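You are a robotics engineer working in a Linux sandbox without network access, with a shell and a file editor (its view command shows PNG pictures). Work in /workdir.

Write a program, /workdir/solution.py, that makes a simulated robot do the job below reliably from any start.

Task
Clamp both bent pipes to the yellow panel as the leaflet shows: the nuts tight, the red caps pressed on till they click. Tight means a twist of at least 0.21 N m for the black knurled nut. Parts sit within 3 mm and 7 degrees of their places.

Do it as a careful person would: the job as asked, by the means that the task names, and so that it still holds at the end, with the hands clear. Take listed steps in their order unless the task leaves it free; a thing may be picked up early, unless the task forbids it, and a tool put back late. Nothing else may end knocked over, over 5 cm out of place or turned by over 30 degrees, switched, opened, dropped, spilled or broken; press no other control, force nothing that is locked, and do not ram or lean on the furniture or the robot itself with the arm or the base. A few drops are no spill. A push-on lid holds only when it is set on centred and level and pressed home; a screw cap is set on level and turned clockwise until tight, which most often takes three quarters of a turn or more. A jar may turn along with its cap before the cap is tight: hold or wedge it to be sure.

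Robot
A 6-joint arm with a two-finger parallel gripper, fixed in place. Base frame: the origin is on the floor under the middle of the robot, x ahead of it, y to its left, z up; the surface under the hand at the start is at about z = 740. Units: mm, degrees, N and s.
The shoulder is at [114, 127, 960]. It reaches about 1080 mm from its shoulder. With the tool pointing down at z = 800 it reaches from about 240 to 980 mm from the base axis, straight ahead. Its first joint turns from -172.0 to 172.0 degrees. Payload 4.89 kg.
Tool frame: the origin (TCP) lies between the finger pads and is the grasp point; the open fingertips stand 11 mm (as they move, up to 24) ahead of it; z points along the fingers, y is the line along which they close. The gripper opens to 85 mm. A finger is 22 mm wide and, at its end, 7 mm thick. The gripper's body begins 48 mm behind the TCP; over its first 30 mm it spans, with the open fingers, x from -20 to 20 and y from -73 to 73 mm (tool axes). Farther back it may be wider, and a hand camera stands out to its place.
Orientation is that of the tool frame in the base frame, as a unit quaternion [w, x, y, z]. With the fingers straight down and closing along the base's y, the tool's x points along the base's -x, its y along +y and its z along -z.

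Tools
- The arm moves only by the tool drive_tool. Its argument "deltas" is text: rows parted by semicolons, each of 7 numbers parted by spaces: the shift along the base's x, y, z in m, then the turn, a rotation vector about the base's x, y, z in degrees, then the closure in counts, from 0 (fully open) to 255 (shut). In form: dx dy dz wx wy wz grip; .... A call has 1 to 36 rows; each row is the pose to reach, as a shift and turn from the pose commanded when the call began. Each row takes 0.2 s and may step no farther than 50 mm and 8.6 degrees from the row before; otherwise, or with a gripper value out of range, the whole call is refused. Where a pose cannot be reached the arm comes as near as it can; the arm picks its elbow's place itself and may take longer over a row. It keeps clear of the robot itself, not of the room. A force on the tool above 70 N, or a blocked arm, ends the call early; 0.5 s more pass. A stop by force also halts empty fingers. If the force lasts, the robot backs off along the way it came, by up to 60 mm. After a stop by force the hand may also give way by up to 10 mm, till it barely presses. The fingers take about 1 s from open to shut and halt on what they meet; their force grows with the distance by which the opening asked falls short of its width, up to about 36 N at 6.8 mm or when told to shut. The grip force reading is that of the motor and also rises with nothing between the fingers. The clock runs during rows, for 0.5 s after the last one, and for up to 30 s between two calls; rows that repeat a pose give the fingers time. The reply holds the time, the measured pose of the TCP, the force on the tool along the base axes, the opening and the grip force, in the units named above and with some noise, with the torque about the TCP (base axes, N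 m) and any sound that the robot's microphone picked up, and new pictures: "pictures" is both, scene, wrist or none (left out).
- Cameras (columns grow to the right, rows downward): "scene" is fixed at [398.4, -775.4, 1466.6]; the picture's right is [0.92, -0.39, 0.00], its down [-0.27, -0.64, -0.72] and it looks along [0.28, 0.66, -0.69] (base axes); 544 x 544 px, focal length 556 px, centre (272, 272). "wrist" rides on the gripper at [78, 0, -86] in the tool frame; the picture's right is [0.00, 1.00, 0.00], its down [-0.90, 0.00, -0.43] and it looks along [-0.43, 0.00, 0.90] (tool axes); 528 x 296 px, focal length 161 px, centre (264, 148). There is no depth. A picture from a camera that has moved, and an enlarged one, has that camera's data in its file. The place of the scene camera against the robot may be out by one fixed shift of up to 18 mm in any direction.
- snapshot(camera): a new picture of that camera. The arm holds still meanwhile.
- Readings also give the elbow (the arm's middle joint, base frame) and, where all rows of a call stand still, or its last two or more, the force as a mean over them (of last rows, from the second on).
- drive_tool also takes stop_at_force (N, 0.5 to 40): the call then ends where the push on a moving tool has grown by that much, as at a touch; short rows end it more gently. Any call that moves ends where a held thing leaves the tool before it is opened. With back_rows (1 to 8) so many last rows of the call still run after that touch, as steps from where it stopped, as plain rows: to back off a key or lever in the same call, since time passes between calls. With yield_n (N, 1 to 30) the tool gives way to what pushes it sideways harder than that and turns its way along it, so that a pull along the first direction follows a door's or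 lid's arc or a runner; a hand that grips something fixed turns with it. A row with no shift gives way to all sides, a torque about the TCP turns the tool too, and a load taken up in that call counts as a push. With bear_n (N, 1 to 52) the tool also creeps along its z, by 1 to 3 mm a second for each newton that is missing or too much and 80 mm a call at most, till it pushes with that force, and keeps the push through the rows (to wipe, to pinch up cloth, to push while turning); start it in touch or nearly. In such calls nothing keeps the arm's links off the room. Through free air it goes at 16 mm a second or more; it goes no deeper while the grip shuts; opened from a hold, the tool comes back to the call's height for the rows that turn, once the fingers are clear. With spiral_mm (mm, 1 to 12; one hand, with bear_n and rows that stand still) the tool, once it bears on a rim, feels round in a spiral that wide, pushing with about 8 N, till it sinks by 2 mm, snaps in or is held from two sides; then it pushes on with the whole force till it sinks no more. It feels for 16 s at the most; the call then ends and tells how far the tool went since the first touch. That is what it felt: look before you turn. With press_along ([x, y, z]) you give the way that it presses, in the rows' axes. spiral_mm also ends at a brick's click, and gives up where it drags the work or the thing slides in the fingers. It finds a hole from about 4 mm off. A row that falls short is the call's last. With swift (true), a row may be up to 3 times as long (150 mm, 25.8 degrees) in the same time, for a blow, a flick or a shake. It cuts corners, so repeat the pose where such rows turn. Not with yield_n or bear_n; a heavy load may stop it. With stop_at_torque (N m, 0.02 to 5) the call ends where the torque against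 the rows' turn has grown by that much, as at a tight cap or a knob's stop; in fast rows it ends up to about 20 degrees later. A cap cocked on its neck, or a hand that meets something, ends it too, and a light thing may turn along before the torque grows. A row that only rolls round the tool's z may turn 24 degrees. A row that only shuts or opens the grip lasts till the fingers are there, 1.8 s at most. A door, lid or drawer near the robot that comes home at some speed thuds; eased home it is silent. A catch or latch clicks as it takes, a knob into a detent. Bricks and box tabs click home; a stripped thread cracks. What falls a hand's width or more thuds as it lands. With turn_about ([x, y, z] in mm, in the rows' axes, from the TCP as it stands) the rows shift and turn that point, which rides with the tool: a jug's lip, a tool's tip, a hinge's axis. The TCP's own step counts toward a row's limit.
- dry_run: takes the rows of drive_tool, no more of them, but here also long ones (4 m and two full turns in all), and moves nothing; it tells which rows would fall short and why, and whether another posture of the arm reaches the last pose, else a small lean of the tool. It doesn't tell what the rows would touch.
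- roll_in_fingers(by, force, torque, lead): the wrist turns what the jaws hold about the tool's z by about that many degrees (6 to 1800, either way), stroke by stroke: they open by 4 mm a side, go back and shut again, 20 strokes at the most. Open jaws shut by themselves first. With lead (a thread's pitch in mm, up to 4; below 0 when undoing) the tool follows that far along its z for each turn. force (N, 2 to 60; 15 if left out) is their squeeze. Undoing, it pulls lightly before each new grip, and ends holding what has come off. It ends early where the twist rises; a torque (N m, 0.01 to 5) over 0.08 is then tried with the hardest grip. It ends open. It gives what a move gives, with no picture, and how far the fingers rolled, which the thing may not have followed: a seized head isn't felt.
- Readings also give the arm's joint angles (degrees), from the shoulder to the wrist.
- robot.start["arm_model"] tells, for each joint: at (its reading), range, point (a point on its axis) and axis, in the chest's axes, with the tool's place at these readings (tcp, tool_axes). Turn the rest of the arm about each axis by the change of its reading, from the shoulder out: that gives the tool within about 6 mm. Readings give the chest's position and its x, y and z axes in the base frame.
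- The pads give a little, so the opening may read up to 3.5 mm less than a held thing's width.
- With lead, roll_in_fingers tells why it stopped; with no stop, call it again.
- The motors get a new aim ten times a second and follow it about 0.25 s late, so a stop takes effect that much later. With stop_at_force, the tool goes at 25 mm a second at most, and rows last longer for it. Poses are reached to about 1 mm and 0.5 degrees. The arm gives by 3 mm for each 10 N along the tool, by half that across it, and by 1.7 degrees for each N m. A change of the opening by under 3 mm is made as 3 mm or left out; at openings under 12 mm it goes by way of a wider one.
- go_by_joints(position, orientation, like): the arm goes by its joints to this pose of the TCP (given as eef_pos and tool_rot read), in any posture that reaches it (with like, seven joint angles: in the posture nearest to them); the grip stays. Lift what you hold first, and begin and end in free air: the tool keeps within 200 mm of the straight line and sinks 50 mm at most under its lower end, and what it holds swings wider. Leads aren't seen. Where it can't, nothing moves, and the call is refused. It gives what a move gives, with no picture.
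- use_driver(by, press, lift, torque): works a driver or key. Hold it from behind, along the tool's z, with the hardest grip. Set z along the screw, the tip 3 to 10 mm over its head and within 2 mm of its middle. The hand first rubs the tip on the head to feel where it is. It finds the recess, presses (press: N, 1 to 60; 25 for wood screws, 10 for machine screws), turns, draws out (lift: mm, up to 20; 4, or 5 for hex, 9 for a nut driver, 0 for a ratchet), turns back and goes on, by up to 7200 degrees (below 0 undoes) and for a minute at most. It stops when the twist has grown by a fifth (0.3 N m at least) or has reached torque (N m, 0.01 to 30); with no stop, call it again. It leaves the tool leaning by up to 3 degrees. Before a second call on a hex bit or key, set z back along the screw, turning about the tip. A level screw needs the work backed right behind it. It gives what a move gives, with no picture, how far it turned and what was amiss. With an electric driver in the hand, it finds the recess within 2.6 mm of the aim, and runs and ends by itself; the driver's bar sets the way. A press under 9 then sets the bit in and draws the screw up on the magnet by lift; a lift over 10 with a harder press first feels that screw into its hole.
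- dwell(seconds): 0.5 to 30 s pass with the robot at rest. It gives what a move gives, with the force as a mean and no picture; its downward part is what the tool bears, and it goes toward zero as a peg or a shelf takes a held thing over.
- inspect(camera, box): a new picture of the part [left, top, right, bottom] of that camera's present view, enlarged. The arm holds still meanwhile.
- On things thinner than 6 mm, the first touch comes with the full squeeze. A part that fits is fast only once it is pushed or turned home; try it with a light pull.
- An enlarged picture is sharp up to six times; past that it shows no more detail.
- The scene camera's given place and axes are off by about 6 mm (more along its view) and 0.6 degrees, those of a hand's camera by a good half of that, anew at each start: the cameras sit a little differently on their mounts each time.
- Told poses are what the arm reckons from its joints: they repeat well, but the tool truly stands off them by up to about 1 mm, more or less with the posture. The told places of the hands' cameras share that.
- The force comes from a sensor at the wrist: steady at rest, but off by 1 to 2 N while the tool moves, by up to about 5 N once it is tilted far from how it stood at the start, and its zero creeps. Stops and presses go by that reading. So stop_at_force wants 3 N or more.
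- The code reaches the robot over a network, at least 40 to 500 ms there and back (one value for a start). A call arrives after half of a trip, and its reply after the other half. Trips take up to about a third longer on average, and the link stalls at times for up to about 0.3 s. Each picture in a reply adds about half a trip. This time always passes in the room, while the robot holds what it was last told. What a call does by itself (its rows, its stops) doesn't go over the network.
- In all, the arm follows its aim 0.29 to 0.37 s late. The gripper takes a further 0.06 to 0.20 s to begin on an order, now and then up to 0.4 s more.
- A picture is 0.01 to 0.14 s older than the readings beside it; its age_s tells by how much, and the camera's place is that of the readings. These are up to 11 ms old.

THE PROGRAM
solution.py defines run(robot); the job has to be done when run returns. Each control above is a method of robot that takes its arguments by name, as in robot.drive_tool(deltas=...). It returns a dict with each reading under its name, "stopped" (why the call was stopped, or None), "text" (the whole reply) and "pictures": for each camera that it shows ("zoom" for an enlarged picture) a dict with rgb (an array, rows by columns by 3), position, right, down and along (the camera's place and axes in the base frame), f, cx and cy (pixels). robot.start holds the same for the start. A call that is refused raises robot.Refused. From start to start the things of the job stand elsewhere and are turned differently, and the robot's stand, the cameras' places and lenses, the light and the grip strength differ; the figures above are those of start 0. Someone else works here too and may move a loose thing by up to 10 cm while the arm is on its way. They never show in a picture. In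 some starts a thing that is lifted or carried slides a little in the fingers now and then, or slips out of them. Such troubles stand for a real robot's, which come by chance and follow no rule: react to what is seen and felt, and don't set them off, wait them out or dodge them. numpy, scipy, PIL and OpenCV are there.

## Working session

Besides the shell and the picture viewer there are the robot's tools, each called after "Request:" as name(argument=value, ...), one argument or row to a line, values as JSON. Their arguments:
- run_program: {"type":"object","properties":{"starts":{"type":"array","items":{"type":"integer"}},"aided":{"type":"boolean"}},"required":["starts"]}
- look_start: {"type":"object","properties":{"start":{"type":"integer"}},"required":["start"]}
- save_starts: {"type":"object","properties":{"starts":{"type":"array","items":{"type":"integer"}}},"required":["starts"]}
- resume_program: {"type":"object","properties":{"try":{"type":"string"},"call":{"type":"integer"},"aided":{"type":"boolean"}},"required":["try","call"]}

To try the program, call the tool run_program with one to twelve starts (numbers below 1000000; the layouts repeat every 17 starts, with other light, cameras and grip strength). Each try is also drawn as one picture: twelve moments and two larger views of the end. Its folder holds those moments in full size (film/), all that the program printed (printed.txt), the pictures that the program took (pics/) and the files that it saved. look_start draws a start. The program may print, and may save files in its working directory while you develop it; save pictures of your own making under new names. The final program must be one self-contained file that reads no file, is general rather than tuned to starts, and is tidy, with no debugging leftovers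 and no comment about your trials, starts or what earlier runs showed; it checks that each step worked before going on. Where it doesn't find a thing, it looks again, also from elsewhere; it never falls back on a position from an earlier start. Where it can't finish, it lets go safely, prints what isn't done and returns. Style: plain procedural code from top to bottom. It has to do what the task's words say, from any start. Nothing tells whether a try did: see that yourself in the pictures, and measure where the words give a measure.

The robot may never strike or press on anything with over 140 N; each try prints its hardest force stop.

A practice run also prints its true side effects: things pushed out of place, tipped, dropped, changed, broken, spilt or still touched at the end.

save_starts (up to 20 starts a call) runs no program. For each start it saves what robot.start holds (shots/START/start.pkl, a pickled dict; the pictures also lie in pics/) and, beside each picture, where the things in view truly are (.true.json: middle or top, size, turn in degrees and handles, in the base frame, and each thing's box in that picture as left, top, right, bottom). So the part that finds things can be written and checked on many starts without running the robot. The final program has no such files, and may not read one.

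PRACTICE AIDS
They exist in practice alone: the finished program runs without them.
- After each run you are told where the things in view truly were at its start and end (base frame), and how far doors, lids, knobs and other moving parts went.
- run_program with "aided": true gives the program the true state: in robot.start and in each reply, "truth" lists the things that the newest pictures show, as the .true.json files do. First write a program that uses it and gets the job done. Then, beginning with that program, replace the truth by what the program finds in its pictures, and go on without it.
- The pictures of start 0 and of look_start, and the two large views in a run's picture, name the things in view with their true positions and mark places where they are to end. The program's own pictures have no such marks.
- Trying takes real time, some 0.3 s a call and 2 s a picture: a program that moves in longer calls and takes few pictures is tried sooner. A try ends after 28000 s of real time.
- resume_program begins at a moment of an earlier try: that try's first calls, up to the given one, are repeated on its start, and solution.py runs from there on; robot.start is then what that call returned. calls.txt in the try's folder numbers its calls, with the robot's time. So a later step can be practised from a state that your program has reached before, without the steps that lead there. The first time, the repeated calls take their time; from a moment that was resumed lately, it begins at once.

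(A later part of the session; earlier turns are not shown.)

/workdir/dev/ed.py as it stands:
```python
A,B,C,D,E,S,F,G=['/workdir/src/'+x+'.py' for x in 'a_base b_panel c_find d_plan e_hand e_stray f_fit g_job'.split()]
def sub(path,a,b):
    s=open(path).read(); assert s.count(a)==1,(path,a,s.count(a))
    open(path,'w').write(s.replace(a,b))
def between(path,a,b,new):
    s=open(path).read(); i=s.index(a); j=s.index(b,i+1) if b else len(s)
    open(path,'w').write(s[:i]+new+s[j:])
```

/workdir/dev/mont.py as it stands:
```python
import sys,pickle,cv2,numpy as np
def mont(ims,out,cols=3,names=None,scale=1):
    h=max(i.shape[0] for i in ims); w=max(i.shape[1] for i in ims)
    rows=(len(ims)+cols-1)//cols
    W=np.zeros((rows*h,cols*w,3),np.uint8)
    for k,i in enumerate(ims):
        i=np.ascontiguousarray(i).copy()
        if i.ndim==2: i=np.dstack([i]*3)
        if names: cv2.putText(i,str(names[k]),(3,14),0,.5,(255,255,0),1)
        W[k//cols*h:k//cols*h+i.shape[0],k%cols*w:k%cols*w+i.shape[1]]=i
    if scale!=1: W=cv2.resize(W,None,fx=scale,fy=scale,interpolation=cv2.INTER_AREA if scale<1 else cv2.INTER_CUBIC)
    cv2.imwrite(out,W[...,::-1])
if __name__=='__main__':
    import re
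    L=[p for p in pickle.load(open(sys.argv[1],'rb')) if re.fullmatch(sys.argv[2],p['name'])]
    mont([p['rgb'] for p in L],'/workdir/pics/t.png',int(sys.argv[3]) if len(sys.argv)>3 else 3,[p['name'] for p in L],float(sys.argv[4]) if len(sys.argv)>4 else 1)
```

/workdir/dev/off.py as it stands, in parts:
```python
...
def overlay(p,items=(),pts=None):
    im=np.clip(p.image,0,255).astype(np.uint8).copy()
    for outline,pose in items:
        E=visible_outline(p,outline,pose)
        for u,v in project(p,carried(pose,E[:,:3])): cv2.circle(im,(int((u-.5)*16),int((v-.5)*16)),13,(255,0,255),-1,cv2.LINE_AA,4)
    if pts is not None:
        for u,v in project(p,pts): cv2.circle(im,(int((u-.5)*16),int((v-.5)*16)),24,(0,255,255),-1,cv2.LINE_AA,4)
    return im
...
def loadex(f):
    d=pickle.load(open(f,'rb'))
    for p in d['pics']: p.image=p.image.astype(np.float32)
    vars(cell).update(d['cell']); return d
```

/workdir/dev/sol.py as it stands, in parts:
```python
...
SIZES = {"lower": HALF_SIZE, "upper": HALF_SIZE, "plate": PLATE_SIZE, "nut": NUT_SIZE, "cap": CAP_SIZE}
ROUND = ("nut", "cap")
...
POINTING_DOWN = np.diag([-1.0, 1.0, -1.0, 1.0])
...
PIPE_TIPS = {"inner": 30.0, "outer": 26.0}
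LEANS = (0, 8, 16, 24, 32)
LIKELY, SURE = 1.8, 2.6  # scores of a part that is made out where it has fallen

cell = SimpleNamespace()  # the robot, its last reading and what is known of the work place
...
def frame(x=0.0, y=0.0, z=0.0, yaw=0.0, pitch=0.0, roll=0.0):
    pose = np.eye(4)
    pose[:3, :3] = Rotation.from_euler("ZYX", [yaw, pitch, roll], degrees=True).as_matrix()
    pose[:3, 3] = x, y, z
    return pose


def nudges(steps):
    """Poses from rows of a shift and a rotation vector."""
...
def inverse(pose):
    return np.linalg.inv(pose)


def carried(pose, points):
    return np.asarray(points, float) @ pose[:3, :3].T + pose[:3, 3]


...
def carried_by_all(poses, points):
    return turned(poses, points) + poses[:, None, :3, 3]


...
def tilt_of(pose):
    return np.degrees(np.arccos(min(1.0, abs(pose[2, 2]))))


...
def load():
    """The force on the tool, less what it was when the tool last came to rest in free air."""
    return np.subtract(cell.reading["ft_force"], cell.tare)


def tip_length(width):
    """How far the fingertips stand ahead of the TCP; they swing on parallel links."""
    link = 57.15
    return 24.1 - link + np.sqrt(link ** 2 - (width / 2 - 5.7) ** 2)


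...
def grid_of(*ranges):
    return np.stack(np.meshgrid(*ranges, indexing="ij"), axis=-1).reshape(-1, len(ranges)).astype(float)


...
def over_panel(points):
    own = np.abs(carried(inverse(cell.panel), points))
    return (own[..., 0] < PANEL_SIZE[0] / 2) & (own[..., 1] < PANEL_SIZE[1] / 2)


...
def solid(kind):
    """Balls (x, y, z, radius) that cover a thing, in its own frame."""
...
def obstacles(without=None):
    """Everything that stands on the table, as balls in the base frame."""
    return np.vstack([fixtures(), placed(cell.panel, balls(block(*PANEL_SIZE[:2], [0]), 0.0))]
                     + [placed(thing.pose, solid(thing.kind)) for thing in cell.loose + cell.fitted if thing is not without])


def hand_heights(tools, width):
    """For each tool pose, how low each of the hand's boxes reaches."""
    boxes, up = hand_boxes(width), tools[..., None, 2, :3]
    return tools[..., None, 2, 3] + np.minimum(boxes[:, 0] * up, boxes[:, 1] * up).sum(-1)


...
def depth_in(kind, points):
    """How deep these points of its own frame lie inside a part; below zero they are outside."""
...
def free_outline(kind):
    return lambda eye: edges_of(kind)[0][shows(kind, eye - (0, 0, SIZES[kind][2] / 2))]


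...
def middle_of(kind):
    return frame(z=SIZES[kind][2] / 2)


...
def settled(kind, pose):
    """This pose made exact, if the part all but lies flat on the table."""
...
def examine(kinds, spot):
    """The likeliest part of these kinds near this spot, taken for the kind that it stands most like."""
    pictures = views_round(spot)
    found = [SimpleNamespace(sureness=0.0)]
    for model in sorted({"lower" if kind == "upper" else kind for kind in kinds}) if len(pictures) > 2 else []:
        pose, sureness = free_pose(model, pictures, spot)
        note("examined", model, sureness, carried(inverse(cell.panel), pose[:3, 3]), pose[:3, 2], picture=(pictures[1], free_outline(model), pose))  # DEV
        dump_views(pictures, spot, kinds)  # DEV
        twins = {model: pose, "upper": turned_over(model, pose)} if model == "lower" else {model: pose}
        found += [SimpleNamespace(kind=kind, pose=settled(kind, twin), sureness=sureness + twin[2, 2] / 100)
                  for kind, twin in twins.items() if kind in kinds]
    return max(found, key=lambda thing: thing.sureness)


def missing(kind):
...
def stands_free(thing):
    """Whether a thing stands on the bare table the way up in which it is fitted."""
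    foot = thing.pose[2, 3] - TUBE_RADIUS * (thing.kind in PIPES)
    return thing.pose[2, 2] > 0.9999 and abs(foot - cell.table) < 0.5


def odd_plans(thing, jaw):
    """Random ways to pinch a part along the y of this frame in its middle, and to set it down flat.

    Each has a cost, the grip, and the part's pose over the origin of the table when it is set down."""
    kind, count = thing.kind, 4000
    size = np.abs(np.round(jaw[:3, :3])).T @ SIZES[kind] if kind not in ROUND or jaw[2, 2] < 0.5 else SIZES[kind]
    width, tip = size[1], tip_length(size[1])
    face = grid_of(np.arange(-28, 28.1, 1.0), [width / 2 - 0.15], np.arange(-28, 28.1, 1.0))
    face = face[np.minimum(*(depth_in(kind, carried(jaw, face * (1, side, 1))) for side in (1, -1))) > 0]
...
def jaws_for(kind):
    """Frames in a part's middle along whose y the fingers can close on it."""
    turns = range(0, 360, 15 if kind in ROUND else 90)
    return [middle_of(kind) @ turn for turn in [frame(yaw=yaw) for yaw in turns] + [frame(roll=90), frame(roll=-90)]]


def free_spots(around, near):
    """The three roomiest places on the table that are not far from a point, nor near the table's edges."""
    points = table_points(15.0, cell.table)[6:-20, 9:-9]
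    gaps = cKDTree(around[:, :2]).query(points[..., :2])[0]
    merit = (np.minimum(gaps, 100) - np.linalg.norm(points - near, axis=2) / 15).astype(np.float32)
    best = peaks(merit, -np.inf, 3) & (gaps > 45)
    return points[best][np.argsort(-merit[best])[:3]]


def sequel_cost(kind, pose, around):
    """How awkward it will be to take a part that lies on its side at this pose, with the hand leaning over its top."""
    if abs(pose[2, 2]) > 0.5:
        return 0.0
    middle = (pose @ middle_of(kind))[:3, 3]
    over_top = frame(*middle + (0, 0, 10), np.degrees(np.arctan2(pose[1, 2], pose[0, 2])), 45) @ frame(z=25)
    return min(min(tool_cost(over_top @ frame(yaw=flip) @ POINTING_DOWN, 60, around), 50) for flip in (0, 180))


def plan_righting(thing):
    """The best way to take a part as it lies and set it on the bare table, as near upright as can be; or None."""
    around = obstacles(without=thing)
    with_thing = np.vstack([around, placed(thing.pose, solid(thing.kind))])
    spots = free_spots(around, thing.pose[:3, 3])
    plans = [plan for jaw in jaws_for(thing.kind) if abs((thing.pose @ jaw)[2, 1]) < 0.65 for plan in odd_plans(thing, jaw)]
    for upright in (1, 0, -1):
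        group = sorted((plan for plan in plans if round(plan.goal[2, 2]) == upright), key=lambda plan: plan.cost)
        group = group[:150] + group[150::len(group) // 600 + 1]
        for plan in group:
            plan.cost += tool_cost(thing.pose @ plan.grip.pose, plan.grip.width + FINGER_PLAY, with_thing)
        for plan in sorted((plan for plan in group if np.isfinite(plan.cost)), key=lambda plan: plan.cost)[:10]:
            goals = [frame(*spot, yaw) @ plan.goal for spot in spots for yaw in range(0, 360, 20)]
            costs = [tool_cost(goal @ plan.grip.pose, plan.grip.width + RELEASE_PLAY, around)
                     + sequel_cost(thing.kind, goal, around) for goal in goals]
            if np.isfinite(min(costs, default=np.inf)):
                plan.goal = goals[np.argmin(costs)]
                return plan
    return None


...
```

```bash
cd /workdir/dev && cat > y5.py <<'EOF'
from off import *
import sys
L=lambda t:{**pickle.load(open('/tmp/reg_%s_0.pkl'%t,'rb')),**pickle.load(open('/tmp/reg_%s_1.pkl'%t,'rb'))}
b=L('b'); ims=[];names=[]
for k in sorted(b):
    q,t=b[k]
    if 1.8<t<3.0:
        d=loadex(k[0]); print(k,'%.2f'%t,q[:3,2],[('%s %.2f'%(j[1],b[j][1])) for j in b if j[0]==k[0] and j!=k])
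        ims.append(overlay(d['pics'][1],[(free_outline(k[1]),q)])); names.append('%s %s %.2f'%(k[0][8:-4],k[1],t))
mont(ims,'../pics/t.png',4,names,scale=.75)
EOF
python3 y5.py
```

```text
('../runs/046_start52/ex12.pkl', 'nut') 2.85 [-0.01 -0.02  1.  ] ['plate 1.04']
('../runs/046_start52/ex14.pkl', 'nut') 2.90 [ 0.01 -0.01 -1.  ] ['plate 1.11']
('../runs/046_start52/ex16.pkl', 'nut') 1.98 [-0.85 -0.51 -0.1 ] ['plate 4.00']
('../runs/046_start53/ex04.pkl', 'lower') 2.79 [-0.    0.02  1.  ] []
('../runs/046_start53/ex12.pkl', 'plate') 2.32 [-0.18 -0.25  0.95] ['nut 3.21']
('../runs/046_start53/ex14.pkl', 'plate') 2.27 [-0.05  0.02 -1.  ] ['nut 3.28']
('../runs/057_start43/ex05.pkl', 'nut') 2.19 [ 0.77 -0.64  0.01] []
('../runs/057_start43/ex09.pkl', 'nut') 2.23 [ 0.77 -0.64  0.02] []
('../runs/057_start43/ex13.pkl', 'nut') 2.29 [ 0.77 -0.63  0.03] []
('../runs/057_start43/ex15.pkl', 'nut') 2.34 [0.64 0.77 0.01] []
('../runs/060_start54/ex10.pkl', 'plate') 2.57 [-0.77  0.64  0.  ] []
('../runs/060_start54/ex13.pkl', 'plate') 2.31 [-0.76  0.65  0.  ] []
('../runs/060_start54/ex14.pkl', 'plate') 2.60 [-0.76  0.65  0.  ] []
('../runs/060_start54/ex25.pkl', 'cap') 2.29 [ 0.07 -0.12  0.99] []
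('../runs/060_start54/ex30.pkl', 'cap') 2.60 [-0.05 -0.99 -0.1 ] []
```

View /workdir/pics/t.png

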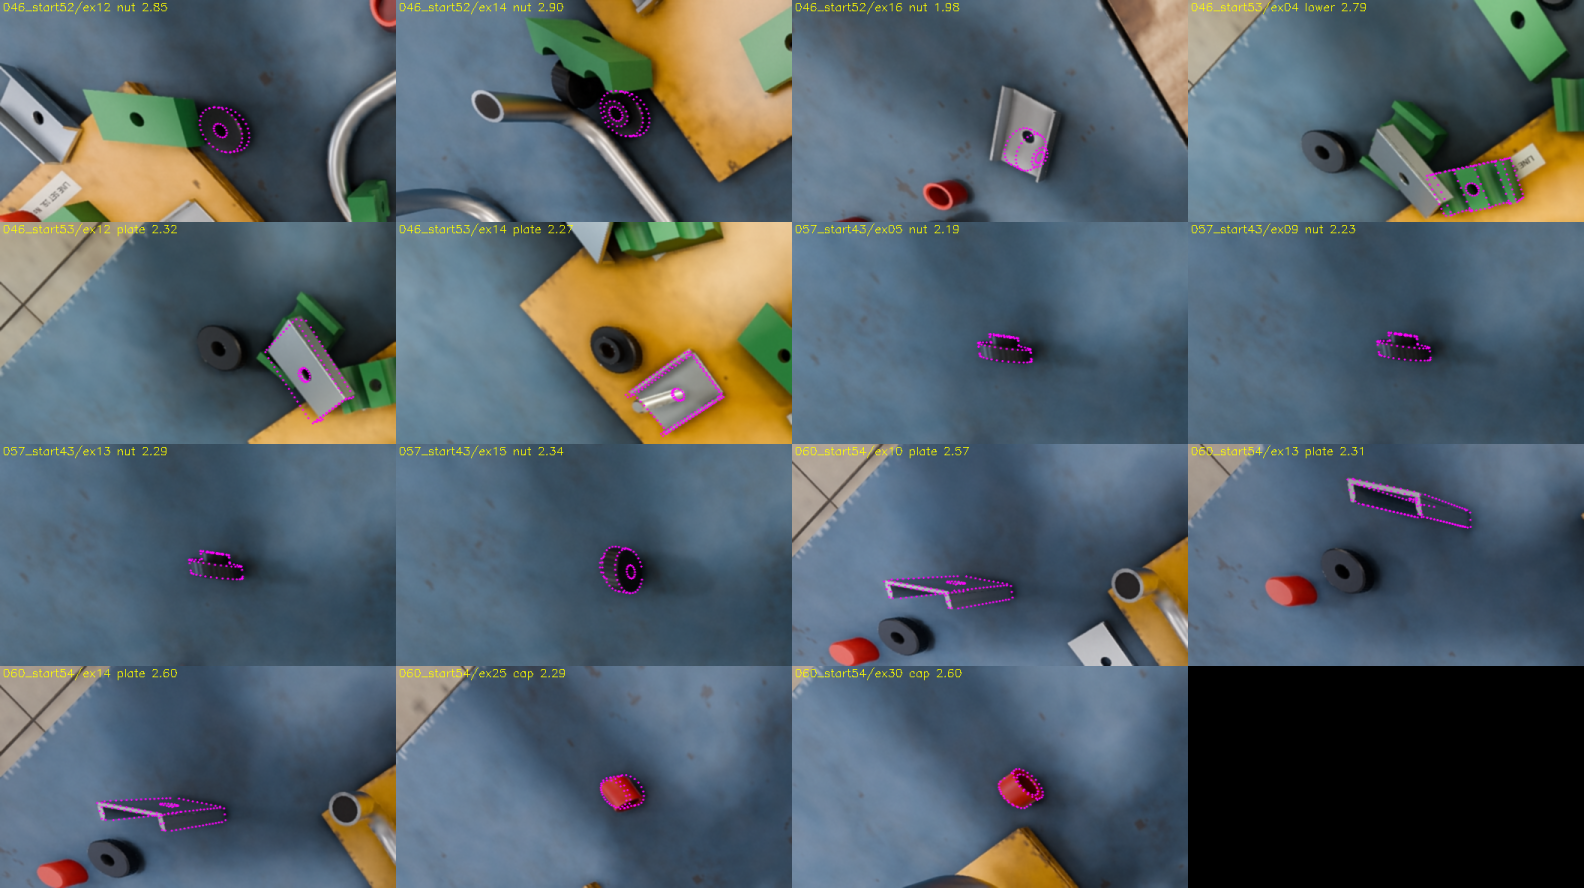

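```bash
cd /workdir/dev && cat > /tmp/e4.py <<'EOF'
import sys; sys.path.insert(0,'/workdir/dev')
from ed import *
sub(S,'''    for model in sorted({"lower" if kind == "upper" else kind for kind in kinds}) if len(pictures) > 2 else []:
        pose, sureness''','''    models = sorted({"lower" if kind == "upper" else kind for kind in kinds})
    for model in models * 3 if len(pictures) > 2 else []:
        pose, sureness''')
sub(S,'''                  for kind, twin in twins.items() if kind in kinds]
''','''                  for kind, twin in twins.items() if kind in kinds]
        if sureness > CERTAIN:
            break
''')
sub(A,'LIKELY, SURE = 1.8, 2.6 ','LIKELY, SURE, CERTAIN = 1.8, 2.45, 3.0 ')
EOF
python3 /tmp/e4.py; python3 build.py; cat > y6.py <<'EOF'
# ideal righting sequences
from off import *
import time,sys
d=loadex('../runs/060_start54/ex%s.pkl'%sys.argv[2]); cell.chance=np.random.default_rng(int(sys.argv[3]) if len(sys.argv)>3 else 0)
cell.start=pickle.load(open('../shots/1/start.pkl','rb'))
rng=np.random.default_rng(5)
print([t.kind for t in cell.loose],[t.kind for t in cell.fitted])
for kind in sys.argv[1].split(','):
    for R in [frame(roll=180),frame(roll=90),frame(pitch=90)][:2 if kind in ROUND else 3]:
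      for _ in range(5):
        while 1:
            m=cell.panel@frame(rng.uniform(-220,120),rng.uniform(-500,500),0,rng.uniform(0,360))@R; m[2,3]=cell.table+np.linalg.norm(m[2,:3]*SIZES[kind])/2
            if kind in ROUND: m=m@frame(yaw=rng.uniform(0,360)); m[2,3]=cell.table+(SIZES[kind][2] if abs(m[2,2])>.5 else SIZES[kind][0])/2
            th=SimpleNamespace(kind=kind,pose=settled(kind,m@inverse(middle_of(kind))))
            if cdist(obstacles()[:,:2],carried(th.pose,solid(kind)[:,:3])[:,:2]).min()>10 and not over_panel(m[:3,3]): break
        s='%s %s %s:'%(kind,carried(inverse(cell.panel),m[:3,3])[:2].round(),th.pose[:3,2].round(1)); t=time.time()
        for n in range(5):
            pl=plan_righting(th)
            if pl is None: s+=' NONE'; break
            a,b=th.pose@pl.grip.pose,pl.goal@pl.grip.pose; w=pl.grip.width
            s+=' [%.0f w%.0f %.0f>%.0f tips %.1f %.1f up%.0f]'%(pl.cost%100,w,tilt_of(a)*np.sign(a[2,0]),tilt_of(b)*np.sign(b[2,0]),*(hand_heights(x,w).min()-cell.table for x in(a,b)),pl.goal[2,2])
            th=SimpleNamespace(kind=kind,pose=settled(kind,pl.goal@frame(yaw=rng.uniform(0,360)*(kind in ROUND))))
            if stands_free(th): break
        print(s,'%.1f s'%(time.time()-t),flush=True)
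EOF
export OMP_NUM_THREADS=1 OPENBLAS_NUM_THREADS=1
python3 y6.py cap,nut 16 > /tmp/o1 & python3 y6.py lower,plate 02 > /tmp/o2; wait; cat /tmp/o1 /tmp/o2
```

```text
['cap', 'cap'] ['lower', 'lower', 'lower', 'outer', 'inner', 'upper', 'upper', 'upper', 'plate', 'plate', 'plate', 'nut', 'nut', 'nut', 'cap']
cap [ 54. 308.] [-0.  0. -1.]: [34 w21 -35>55 tips 1.7 2.9 up-0] [44 w21 -27>64 tips 1.6 3.1 up1] 0.6 s
cap [ -81. -455.] [-0.  0. -1.]: [35 w21 61>-29 tips 1.8 2.7 up0] [56 w21 64>-26 tips 4.5 1.7 up1] 0.6 s
cap [-72. 474.] [ 0.  0. -1.]: [33 w21 -33>57 tips 1.4 1.3 up-0] [18 w21 8>5 tips 4.7 6.7 up0] [18 w21 -8>-8 tips 3.4 4.2 up0] [17 w21 4>2 tips 4.7 5.8 up0] [17 w21 -7>-1 tips 5.6 7.8 up0] 3.8 s
cap [-128.  380.] [-0.  0. -1.]: [33 w21 58>-32 tips 1.3 1.7 up0] [17 w21 2>2 tips 4.2 4.8 up0] [17 w21 -8>-1 tips 5.1 7.6 up0] [50 w21 52>-38 tips 1.8 1.9 up1] 1.6 s
cap [-214.  207.] [ 0.  0. -1.]: [33 w21 62>-28 tips 2.0 1.7 up0] [17 w21 8>2 tips 4.0 6.3 up0] [17 w21 2>1 tips 3.7 4.2 up0] [49 w21 58>-33 tips 1.8 1.7 up1] 2.4 s
cap [-112. -351.] [-0.9  0.3  0. ]: [18 w21 4>0 tips 4.7 5.8 up-0] [47 w21 -40>50 tips 2.4 1.5 up1] 0.6 s
cap [-111.  300.] [-0.  1.  0.]: [19 w21 4>3 tips 4.7 5.4 up0] [46 w21 59>-31 tips 4.1 1.5 up1] 1.1 s
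cap [  97. -414.] [-0.8 -0.6 -0. ]: [21 w21 -12>-0 tips 3.8 7.6 up-0] [17 w21 -5>-4 tips 5.2 6.0 up-0] [17 w21 -9>-1 tips 4.7 7.4 up-0] [53 w21 -29>61 tips 2.3 1.3 up1] 2.2 s
cap [-138.  241.] [-0.9  0.5  0. ]: [18 w21 9>1 tips 3.9 6.6 up-0] [18 w21 2>1 tips 2.6 3.2 up-0] [41 w21 -29>62 tips 1.7 1.7 up1] 2.1 s
cap [-184.  192.] [-0.8  0.7 -0. ]: [39 w21 -26>64 tips 2.9 2.1 up1] 0.1 s
nut [-154. -110.] [-0. -0. -1.]: [32 w30 60>-30 tips 1.9 2.0 up0] [30 w30 51>-39 tips 3.4 2.6 up1] 0.7 s
nut [100. 492.] [ 0. -0. -1.]: [35 w30 57>-33 tips 1.3 3.9 up0] [31 w30 -28>62 tips 2.8 3.8 up1] 0.5 s
nut [ 106. -183.] [-0. -0. -1.]: [34 w30 58>-32 tips 2.3 3.3 up0] [29 w30 -34>56 tips 2.4 2.6 up1] 0.6 s
nut [ 98. 424.] [ 0.  0. -1.]: [44 w30 -37>53 tips 1.7 3.2 up-0] [31 w30 -34>57 tips 1.9 2.6 up1] 0.5 s
nut [-167.  -95.] [-0.  0. -1.]: [46 w30 59>-31 tips 4.8 2.5 up0] [43 w30 49>-42 tips 1.7 2.5 up1] 0.6 s
nut [ -41. -242.] [ 0.  1. -0.]: [15 w16 8>-11 tips 4.5 4.7 up0] [34 w30 -27>64 tips 2.5 5.4 up1] 1.6 s
nut [-154. -158.] [-0.4 -0.9 -0. ]: [34 w30 57>-34 tips 1.8 2.4 up1] 0.2 s
nut [-65. 167.] [-0.8 -0.6  0. ]: [16 w16 -12>20 tips 4.5 4.2 up-0] [32 w30 -28>62 tips 5.4 2.9 up1] 2.6 s
nut [-18. 237.] [-0.  1.  0.]: [42 w30 -29>63 tips 2.4 7.9 up1] 0.1 s
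nut [-218. -461.] [ 0.8 -0.6  0. ]: [32 w30 -32>58 tips 1.6 4.3 up1] 0.2 s
['plate', 'plate', 'plate', 'upper', 'cap', 'cap', 'cap', 'cap', 'nut', 'nut', 'nut'] ['lower', 'lower', 'lower', 'outer', 'inner', 'upper']
lower [ 54. 308.] [ 0.  0. -1.]: [22 w30 -38>52 tips 5.2 14.1 up-0] [23 w30 -35>55 tips 13.1 4.6 up1] 0.4 s
lower [-203.  499.] [ 0.  0. -1.]: [23 w30 52>-38 tips 6.4 18.2 up0] [28 w30 46>-44 tips 19.1 7.2 up1] 0.4 s
lower [111. 398.] [ 0.  0. -1.]: [24 w56 -33>57 tips 7.1 5.7 up-0] [27 w56 -34>56 tips 11.4 5.6 up1] 0.3 s
lower [  10. -439.] [ 0.  0. -1.]: [23 w56 -35>55 tips 5.6 4.3 up-0] [24 w56 -39>51 tips 10.5 2.6 up1] 0.4 s
lower [-198.  179.] [ 0.  0. -1.]: [24 w30 -28>62 tips 5.0 10.8 up-0] [23 w30 -40>50 tips 17.2 3.4 up1] 0.8 s
lower [  77. -481.] [-1.   0.3  0. ]: [24 w56 -37>53 tips 3.9 4.9 up1] 0.1 s
lower [-110.  306.] [0.9 0.4 0. ]: [26 w56 55>-35 tips 4.9 1.4 up1] 0.1 s
lower [-215.  433.] [ 0.5 -0.9  0. ]: [26 w56 54>-36 tips 14.8 3.2 up1] 0.1 s
lower [-95. 451.] [0.6 0.8 0. ]: [28 w56 -34>56 tips 3.1 1.8 up1] 0.1 s
lower [ -31. -260.] [-1.   0.1  0. ]: [24 w56 -33>57 tips 2.6 6.2 up1] 0.2 s
lower [  -2. -393.] [-0.4 -0.9  0. ]: [26 w30 -29>61 tips 14.1 5.9 up1] 0.1 s
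lower [-92. 299.] [0.3 0.9 0. ]: [24 w30 56>-34 tips 11.3 5.1 up1] 0.3 s
lower [-12. 441.] [ 1.  -0.1  0. ]: [15 w30 4>4 tips 14.2 14.2 up0] [25 w30 49>-41 tips 17.8 3.8 up1] 0.8 s
lower [-168.  213.] [ 0.6 -0.8  0. ]: [34 w30 50>-40 tips 39.4 5.4 up1] 0.3 s
lower [  94. -173.] [ 1.  -0.1  0. ]: [15 w30 3>3 tips 13.2 13.2 up0] [24 w30 53>-37 tips 9.6 6.1 up1] 1.7 s
plate [ 72. 329.] [ 0.  0. -1.]: [26 w36 -34>56 tips 1.9 11.8 up-0] [29 w36 -36>54 tips 19.1 3.9 up1] 0.3 s
plate [  74. -221.] [ 0.  0. -1.]: [25 w36 -26>64 tips 2.1 10.2 up-0] [26 w36 -31>59 tips 14.3 2.7 up1] 0.4 s
plate [  7. 359.] [ 0.  0. -1.]: [26 w36 53>-37 tips 3.5 10.4 up0] [28 w36 -32>58 tips 10.5 2.8 up1] 0.3 s
plate [-18. 237.] [ 0.  0. -1.]: [25 w36 -37>53 tips 2.7 8.3 up-0] [27 w36 -44>46 tips 17.0 2.3 up1] 0.4 s
plate [-218. -461.] [ 0.  0. -1.]: [27 w36 -25>65 tips 3.2 18.6 up-0] [27 w36 -30>60 tips 16.8 3.1 up1] 0.3 s
plate [-203. -283.] [-0.6  0.8  0. ]: [31 w56 -36>54 tips 3.3 2.4 up1] 0.1 s
plate [ 11. 285.] [-0.4 -0.9  0. ]: [33 w56 -36>54 tips 11.3 2.3 up1] 0.1 s
plate [-142.  371.] [-0.  1.  0.]: [36 w56 -34>56 tips 14.3 2.1 up1] 0.1 s
plate [-203. -457.] [-0.2  1.   0. ]: [31 w56 -33>57 tips 4.0 1.9 up1] 0.1 s
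plate [  63. -480.] [-0.4  0.9  0. ]: [32 w56 -32>58 tips 4.2 1.8 up1] 0.1 s
plate [-17. 230.] [-1.  -0.2  0. ]: [26 w36 -42>48 tips 12.7 1.8 up1] 0.2 s
plate [-32. 172.] [0.4 0.9 0. ]: [28 w36 -33>57 tips 9.5 2.5 up1] 0.2 s
plate [ 34. 455.] [-0.3  1.   0. ]: [28 w36 -37>53 tips 13.7 2.6 up1] 0.1 s
plate [-131. -453.] [1.  0.1 0. ]: [28 w36 -32>58 tips 15.0 2.6 up1] 0.1 s
plate [  73. -336.] [-0.4 -0.9  0. ]: [16 w36 5>5 tips 14.4 14.4 up0] [24 w36 62>-28 tips 13.9 3.8 up1] 1.0 s
```

```bash
cd /workdir/dev && cat > /tmp/e5.py <<'EOF'
import sys; sys.path.insert(0,'/workdir/dev')
from ed import *
between(S,'def odd_plans(thing, jaw):','def free_spots','''def jaws_for(thing):
    """Frames in a part's middle along whose y the fingers can close on it as it lies."""
    up = thing.pose[2, :3]
    yaws = np.degrees(np.arctan2(up[1], up[0])) + np.arange(0, 360, 15) if thing.kind in ROUND else (0, 90, 180, 270)
    turns = [frame(yaw=yaw) for yaw in yaws] + [frame(roll=90), frame(roll=-90)]
    return [middle_of(thing.kind) @ turn for turn in turns if abs(up @ turn[:3, 1]) < 0.65]


def pad_contact(kind, jaw, width, tools):
    """For tool poses in a jaw's frame: the area that the pads hold of the part, and how far that lies off its middle."""
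    face = grid_of(np.arange(-28, 28.1), [width / 2 - 0.15], np.arange(-28, 28.1))
    face = face[np.minimum(*(depth_in(kind, carried(jaw, face * (1, side, 1))) for side in (1, -1))) > 0]
    spots = cell.chance.permutation(face)[:200]
    sideways, _, ahead = np.moveaxis(carried_by_all(inverse(tools), spots), -1, 0)
    touching = (np.abs(sideways) < 10) & (np.abs(tip_length(width) - 13 - ahead) < 12)
    return touching.mean(1) * len(face), np.linalg.norm(touching @ spots[:, ::2], axis=1) / np.maximum(touching.sum(1), 1)


def odd_plans(thing, jaw, count=30000):
    """Random ways to pinch a part along the y of this frame in its middle, and to set it down flat.

    Each has a cost, the grip, and the part's pose over the origin of the table when it is set down."""
    kind = thing.kind
    size = np.abs(np.round(jaw[:3, :3])).T @ SIZES[kind] if kind not in ROUND or jaw[2, 2] < 0.5 else SIZES[kind]
    width = size[1]
    steps = cell.chance.uniform(-1, 1, (count, 6)) * (24, 0, 20, 0, 180, 0) + (0, 0, tip_length(width), 0, 0, 0)
    tools = nudges(steps * (0, 0, 0, 0, 1, 0)) @ nudges(steps * (1, 0, 1, 0, 0, 0)) @ POINTING_DOWN
    tools = tools[(thing.pose @ jaw @ tools)[:, 2, 2] < -STEEPEST]
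    picks = thing.pose @ jaw @ tools
    over_ground = hand_heights(picks, width) - carried(thing.pose, solid(kind)[:, :3])[:, 2].min()
    plans = []
    for quarter in range(4):
        rest = frame(z=size[0 if quarter % 2 else 2] / 2, pitch=90 * quarter)
        goal, puts = rest @ inverse(jaw), rest @ tools
        heights = np.minimum(hand_heights(puts, width), over_ground)
        tips, body = heights.min(1), heights[:, :2].min(1)
        usable = np.flatnonzero((puts[:, 2, 2] < -STEEPEST) & (tips > 1.3) & (body > 5))[:1500]
        for i, area, lever in zip(usable, *pad_contact(kind, jaw, width, tools[usable])):
            if area > 9:
                cost = (400 / min(area, 90) + lever / 4 + 12 * (2 + puts[i, 2, 2] + picks[i, 2, 2])
                        + 3 / min(tips[i], 4) + 60 / min(body[i], 20))
                plans.append(SimpleNamespace(thing=thing, cost=cost, goal=goal, grip=SimpleNamespace(pose=jaw @ tools[i], width=width)))
    return plans


''')
sub(S,'for jaw in jaws_for(thing.kind) if abs((thing.pose @ jaw)[2, 1]) < 0.65 for plan','for jaw in jaws_for(thing) for plan')
sub(S,'pose[0, 2])), 45) @','pose[0, 2])), 57) @')
sub(A,'LEANS = (0, 8, 16, 24, 32)\n','LEANS = (0, 8, 16, 24, 32)\nSTEEPEST = np.cos(np.radians(65))  # of the leans with which a fallen part is turned over\n')
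EOF
python3 /tmp/e5.py; python3 build.py; export OMP_NUM_THREADS=1 OPENBLAS_NUM_THREADS=1
python3 y6.py cap,nut 16 > /tmp/o1 & python3 y6.py lower,plate 02 > /tmp/o2; wait; cat /tmp/o1 /tmp/o2
```

```text
['cap', 'cap'] ['lower', 'lower', 'lower', 'outer', 'inner', 'upper', 'upper', 'upper', 'plate', 'plate', 'plate', 'nut', 'nut', 'nut', 'cap']
cap [ 54. 308.] [-0.  0. -1.]: [38 w21 -33>57 tips 1.4 1.6 up-0] [57 w21 -27>63 tips 2.7 4.0 up1] 2.1 s
cap [ -81. -455.] [-0.  0. -1.]: [39 w21 -30>60 tips 1.4 2.7 up-0] [44 w21 -33>57 tips 1.9 2.0 up1] 1.9 s
cap [-72. 474.] [ 0.  0. -1.]: [37 w21 61>-29 tips 2.2 1.5 up0] [47 w21 62>-28 tips 3.4 2.0 up1] 2.1 s
cap [  10. -439.] [ 0.  0. -1.]: [38 w21 54>-36 tips 1.7 1.3 up0] [45 w21 65>-25 tips 2.6 1.9 up1] 2.1 s
cap [ 11. 370.] [-0.  0. -1.]: [37 w21 61>-29 tips 1.9 1.6 up0] [46 w21 57>-33 tips 2.7 1.4 up1] 2.1 s
cap [  21. -499.] [-0.  1.  0.]: [40 w21 -31>59 tips 1.6 1.6 up1] 0.5 s
cap [-110.  306.] [ 0.9  0.4 -0. ]: [53 w21 52>-38 tips 1.8 2.7 up1] 0.6 s
cap [-67. 299.] [ 1.  -0.1 -0. ]: [61 w21 47>-43 tips 1.5 3.2 up1] 0.6 s
cap [  97. -414.] [-0.8 -0.6 -0. ]: [48 w21 -39>51 tips 1.8 1.5 up1] 0.5 s
cap [-84. 436.] [-0.3  0.9 -0. ]: [47 w21 -36>54 tips 1.8 2.0 up1] 0.5 s
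nut [  9. 184.] [-0. -0. -1.]: [45 w30 -30>60 tips 1.4 1.7 up-0] [43 w30 -29>65 tips 2.2 2.0 up1] 2.0 s
nut [-154. -110.] [-0. -0. -1.]: [37 w30 60>-30 tips 1.9 3.1 up0] [31 w30 58>-32 tips 1.5 1.8 up1] 2.4 s
nut [100. 492.] [ 0. -0. -1.]: [40 w30 56>-34 tips 2.1 2.8 up0] [32 w30 -36>54 tips 2.1 1.7 up1] 1.9 s
nut [ 106. -183.] [-0. -0. -1.]: [37 w30 54>-36 tips 2.0 2.3 up0] [31 w30 55>-35 tips 1.6 1.5 up1] 2.3 s
nut [ 98. 424.] [ 0.  0. -1.]: [36 w30 56>-34 tips 1.4 2.0 up0] [33 w30 -38>52 tips 3.0 1.5 up1] 1.9 s
nut [-167.  -95.] [ 0.4 -0.9  0. ]: [54 w30 65>-25 tips 4.8 3.6 up1] 0.9 s
nut [-172.   27.] [ 1.   0.1 -0. ]: [59 w30 -31>62 tips 2.8 2.3 up1] 0.8 s
nut [-184.  364.] [1.  0.2 0. ]: [32 w30 54>-36 tips 3.8 1.5 up1] 0.7 s
nut [-219. -305.] [0.8 0.5 0. ]: [32 w30 -33>57 tips 2.3 3.8 up1] 0.7 s
nut [-105.  294.] [0.6 0.8 0. ]: [31 w30 58>-32 tips 1.3 1.3 up1] 0.8 s
['plate', 'plate', 'plate', 'upper', 'cap', 'cap', 'cap', 'cap', 'nut', 'nut', 'nut'] ['lower', 'lower', 'lower', 'outer', 'inner', 'upper']
lower [ 54. 308.] [ 0.  0. -1.]: [23 w30 -34>56 tips 4.1 12.0 up-0] [26 w30 -37>53 tips 16.1 4.2 up1] 1.1 s
lower [-203.  499.] [ 0.  0. -1.]: [24 w30 52>-38 tips 3.5 11.6 up0] [24 w30 54>-36 tips 14.2 4.3 up1] 1.2 s
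lower [111. 398.] [ 0.  0. -1.]: [24 w56 -35>55 tips 5.0 3.8 up-0] [26 w56 -33>57 tips 4.4 5.3 up1] 0.7 s
lower [  10. -439.] [ 0.  0. -1.]: [24 w56 -37>53 tips 5.7 5.2 up-0] [26 w56 -35>55 tips 5.8 3.2 up1] 1.4 s
lower [-198.  179.] [ 0.  0. -1.]: [24 w56 55>-35 tips 6.0 3.3 up0] [24 w56 56>-34 tips 4.7 3.0 up1] 1.9 s
lower [  77. -481.] [-1.   0.3  0. ]: [25 w56 -34>56 tips 4.9 6.0 up1] 0.5 s
lower [-110.  306.] [0.9 0.4 0. ]: [24 w56 56>-34 tips 4.7 2.8 up1] 0.4 s
lower [-215.  433.] [ 0.5 -0.9  0. ]: [25 w56 57>-33 tips 6.1 4.4 up1] 0.5 s
lower [-95. 451.] [0.6 0.8 0. ]: [28 w56 -34>56 tips 4.7 6.8 up1] 0.4 s
lower [ -31. -260.] [-1.   0.1  0. ]: [25 w56 -34>56 tips 5.6 4.0 up1] 0.9 s
lower [  -2. -393.] [-0.4 -0.9  0. ]: [27 w30 -33>57 tips 16.3 2.5 up1] 0.4 s
lower [-92. 299.] [0.3 0.9 0. ]: [24 w30 55>-35 tips 13.7 3.7 up1] 0.8 s
lower [-12. 441.] [ 1.  -0.1  0. ]: [16 w30 -6>-6 tips 14.0 14.0 up0] [24 w30 55>-35 tips 13.5 3.4 up1] 1.5 s
lower [-168.  213.] [ 0.6 -0.8  0. ]: [36 w30 51>-39 tips 39.7 2.5 up1] 1.1 s
lower [  94. -173.] [ 1.  -0.1  0. ]: [16 w30 1>1 tips 15.0 15.0 up0] [25 w30 54>-36 tips 14.7 3.3 up1] 3.3 s
plate [ 72. 329.] [ 0.  0. -1.]: [27 w36 -27>63 tips 1.8 11.1 up-0] [16 w36 -0>-0 tips 16.4 16.4 up0] [26 w36 60>-30 tips 15.6 1.5 up1] 2.9 s
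plate [ -32. -394.] [ 0.  0. -1.]: [27 w36 -31>59 tips 3.5 6.2 up-0] [26 w36 -37>53 tips 14.6 2.0 up1] 1.2 s
plate [-201. -497.] [ 0.  0. -1.]: [28 w36 -32>58 tips 2.5 5.7 up-0] [26 w36 -37>53 tips 21.0 2.4 up1] 1.5 s
plate [  7. 359.] [ 0.  0. -1.]: [27 w36 -28>62 tips 2.3 10.2 up-0] [28 w36 -33>57 tips 15.8 1.5 up1] 1.0 s
plate [-18. 237.] [ 0.  0. -1.]: [26 w36 -36>54 tips 1.3 7.1 up-0] [30 w36 51>-39 tips 19.1 1.6 up1] 1.8 s
plate [-218. -461.] [ 0.8 -0.6  0. ]: [39 w56 -32>58 tips 7.8 1.3 up1] 0.3 s
plate [-16. 386.] [0.8 0.6 0. ]: [41 w56 -27>63 tips 7.6 2.5 up1] 0.3 s
plate [-78. 180.] [-1.  -0.2  0. ]: [89 w56 -36>54 tips 3.8 1.4 up1] 0.5 s
plate [-92. 207.] [0.8 0.5 0. ]: [34 w56 63>-27 tips 8.4 1.3 up1] 0.5 s
plate [-142.  371.] [-0.  1.  0.]: [37 w56 -32>58 tips 3.2 1.6 up1] 0.4 s
plate [-203. -457.] [-1.  -0.2  0. ]: [27 w36 54>-36 tips 9.8 1.5 up1] 0.9 s
plate [  63. -480.] [-0.9 -0.4  0. ]: [26 w36 -36>54 tips 13.5 1.7 up1] 0.6 s
plate [-17. 230.] [-1.  -0.2  0. ]: [26 w36 -39>51 tips 19.4 1.6 up1] 0.9 s
plate [-32. 172.] [0.4 0.9 0. ]: [29 w36 -34>56 tips 7.6 1.7 up1] 1.0 s
plate [ 34. 455.] [-0.3  1.   0. ]: [28 w36 -37>53 tips 8.2 1.7 up1] 0.4 s
```

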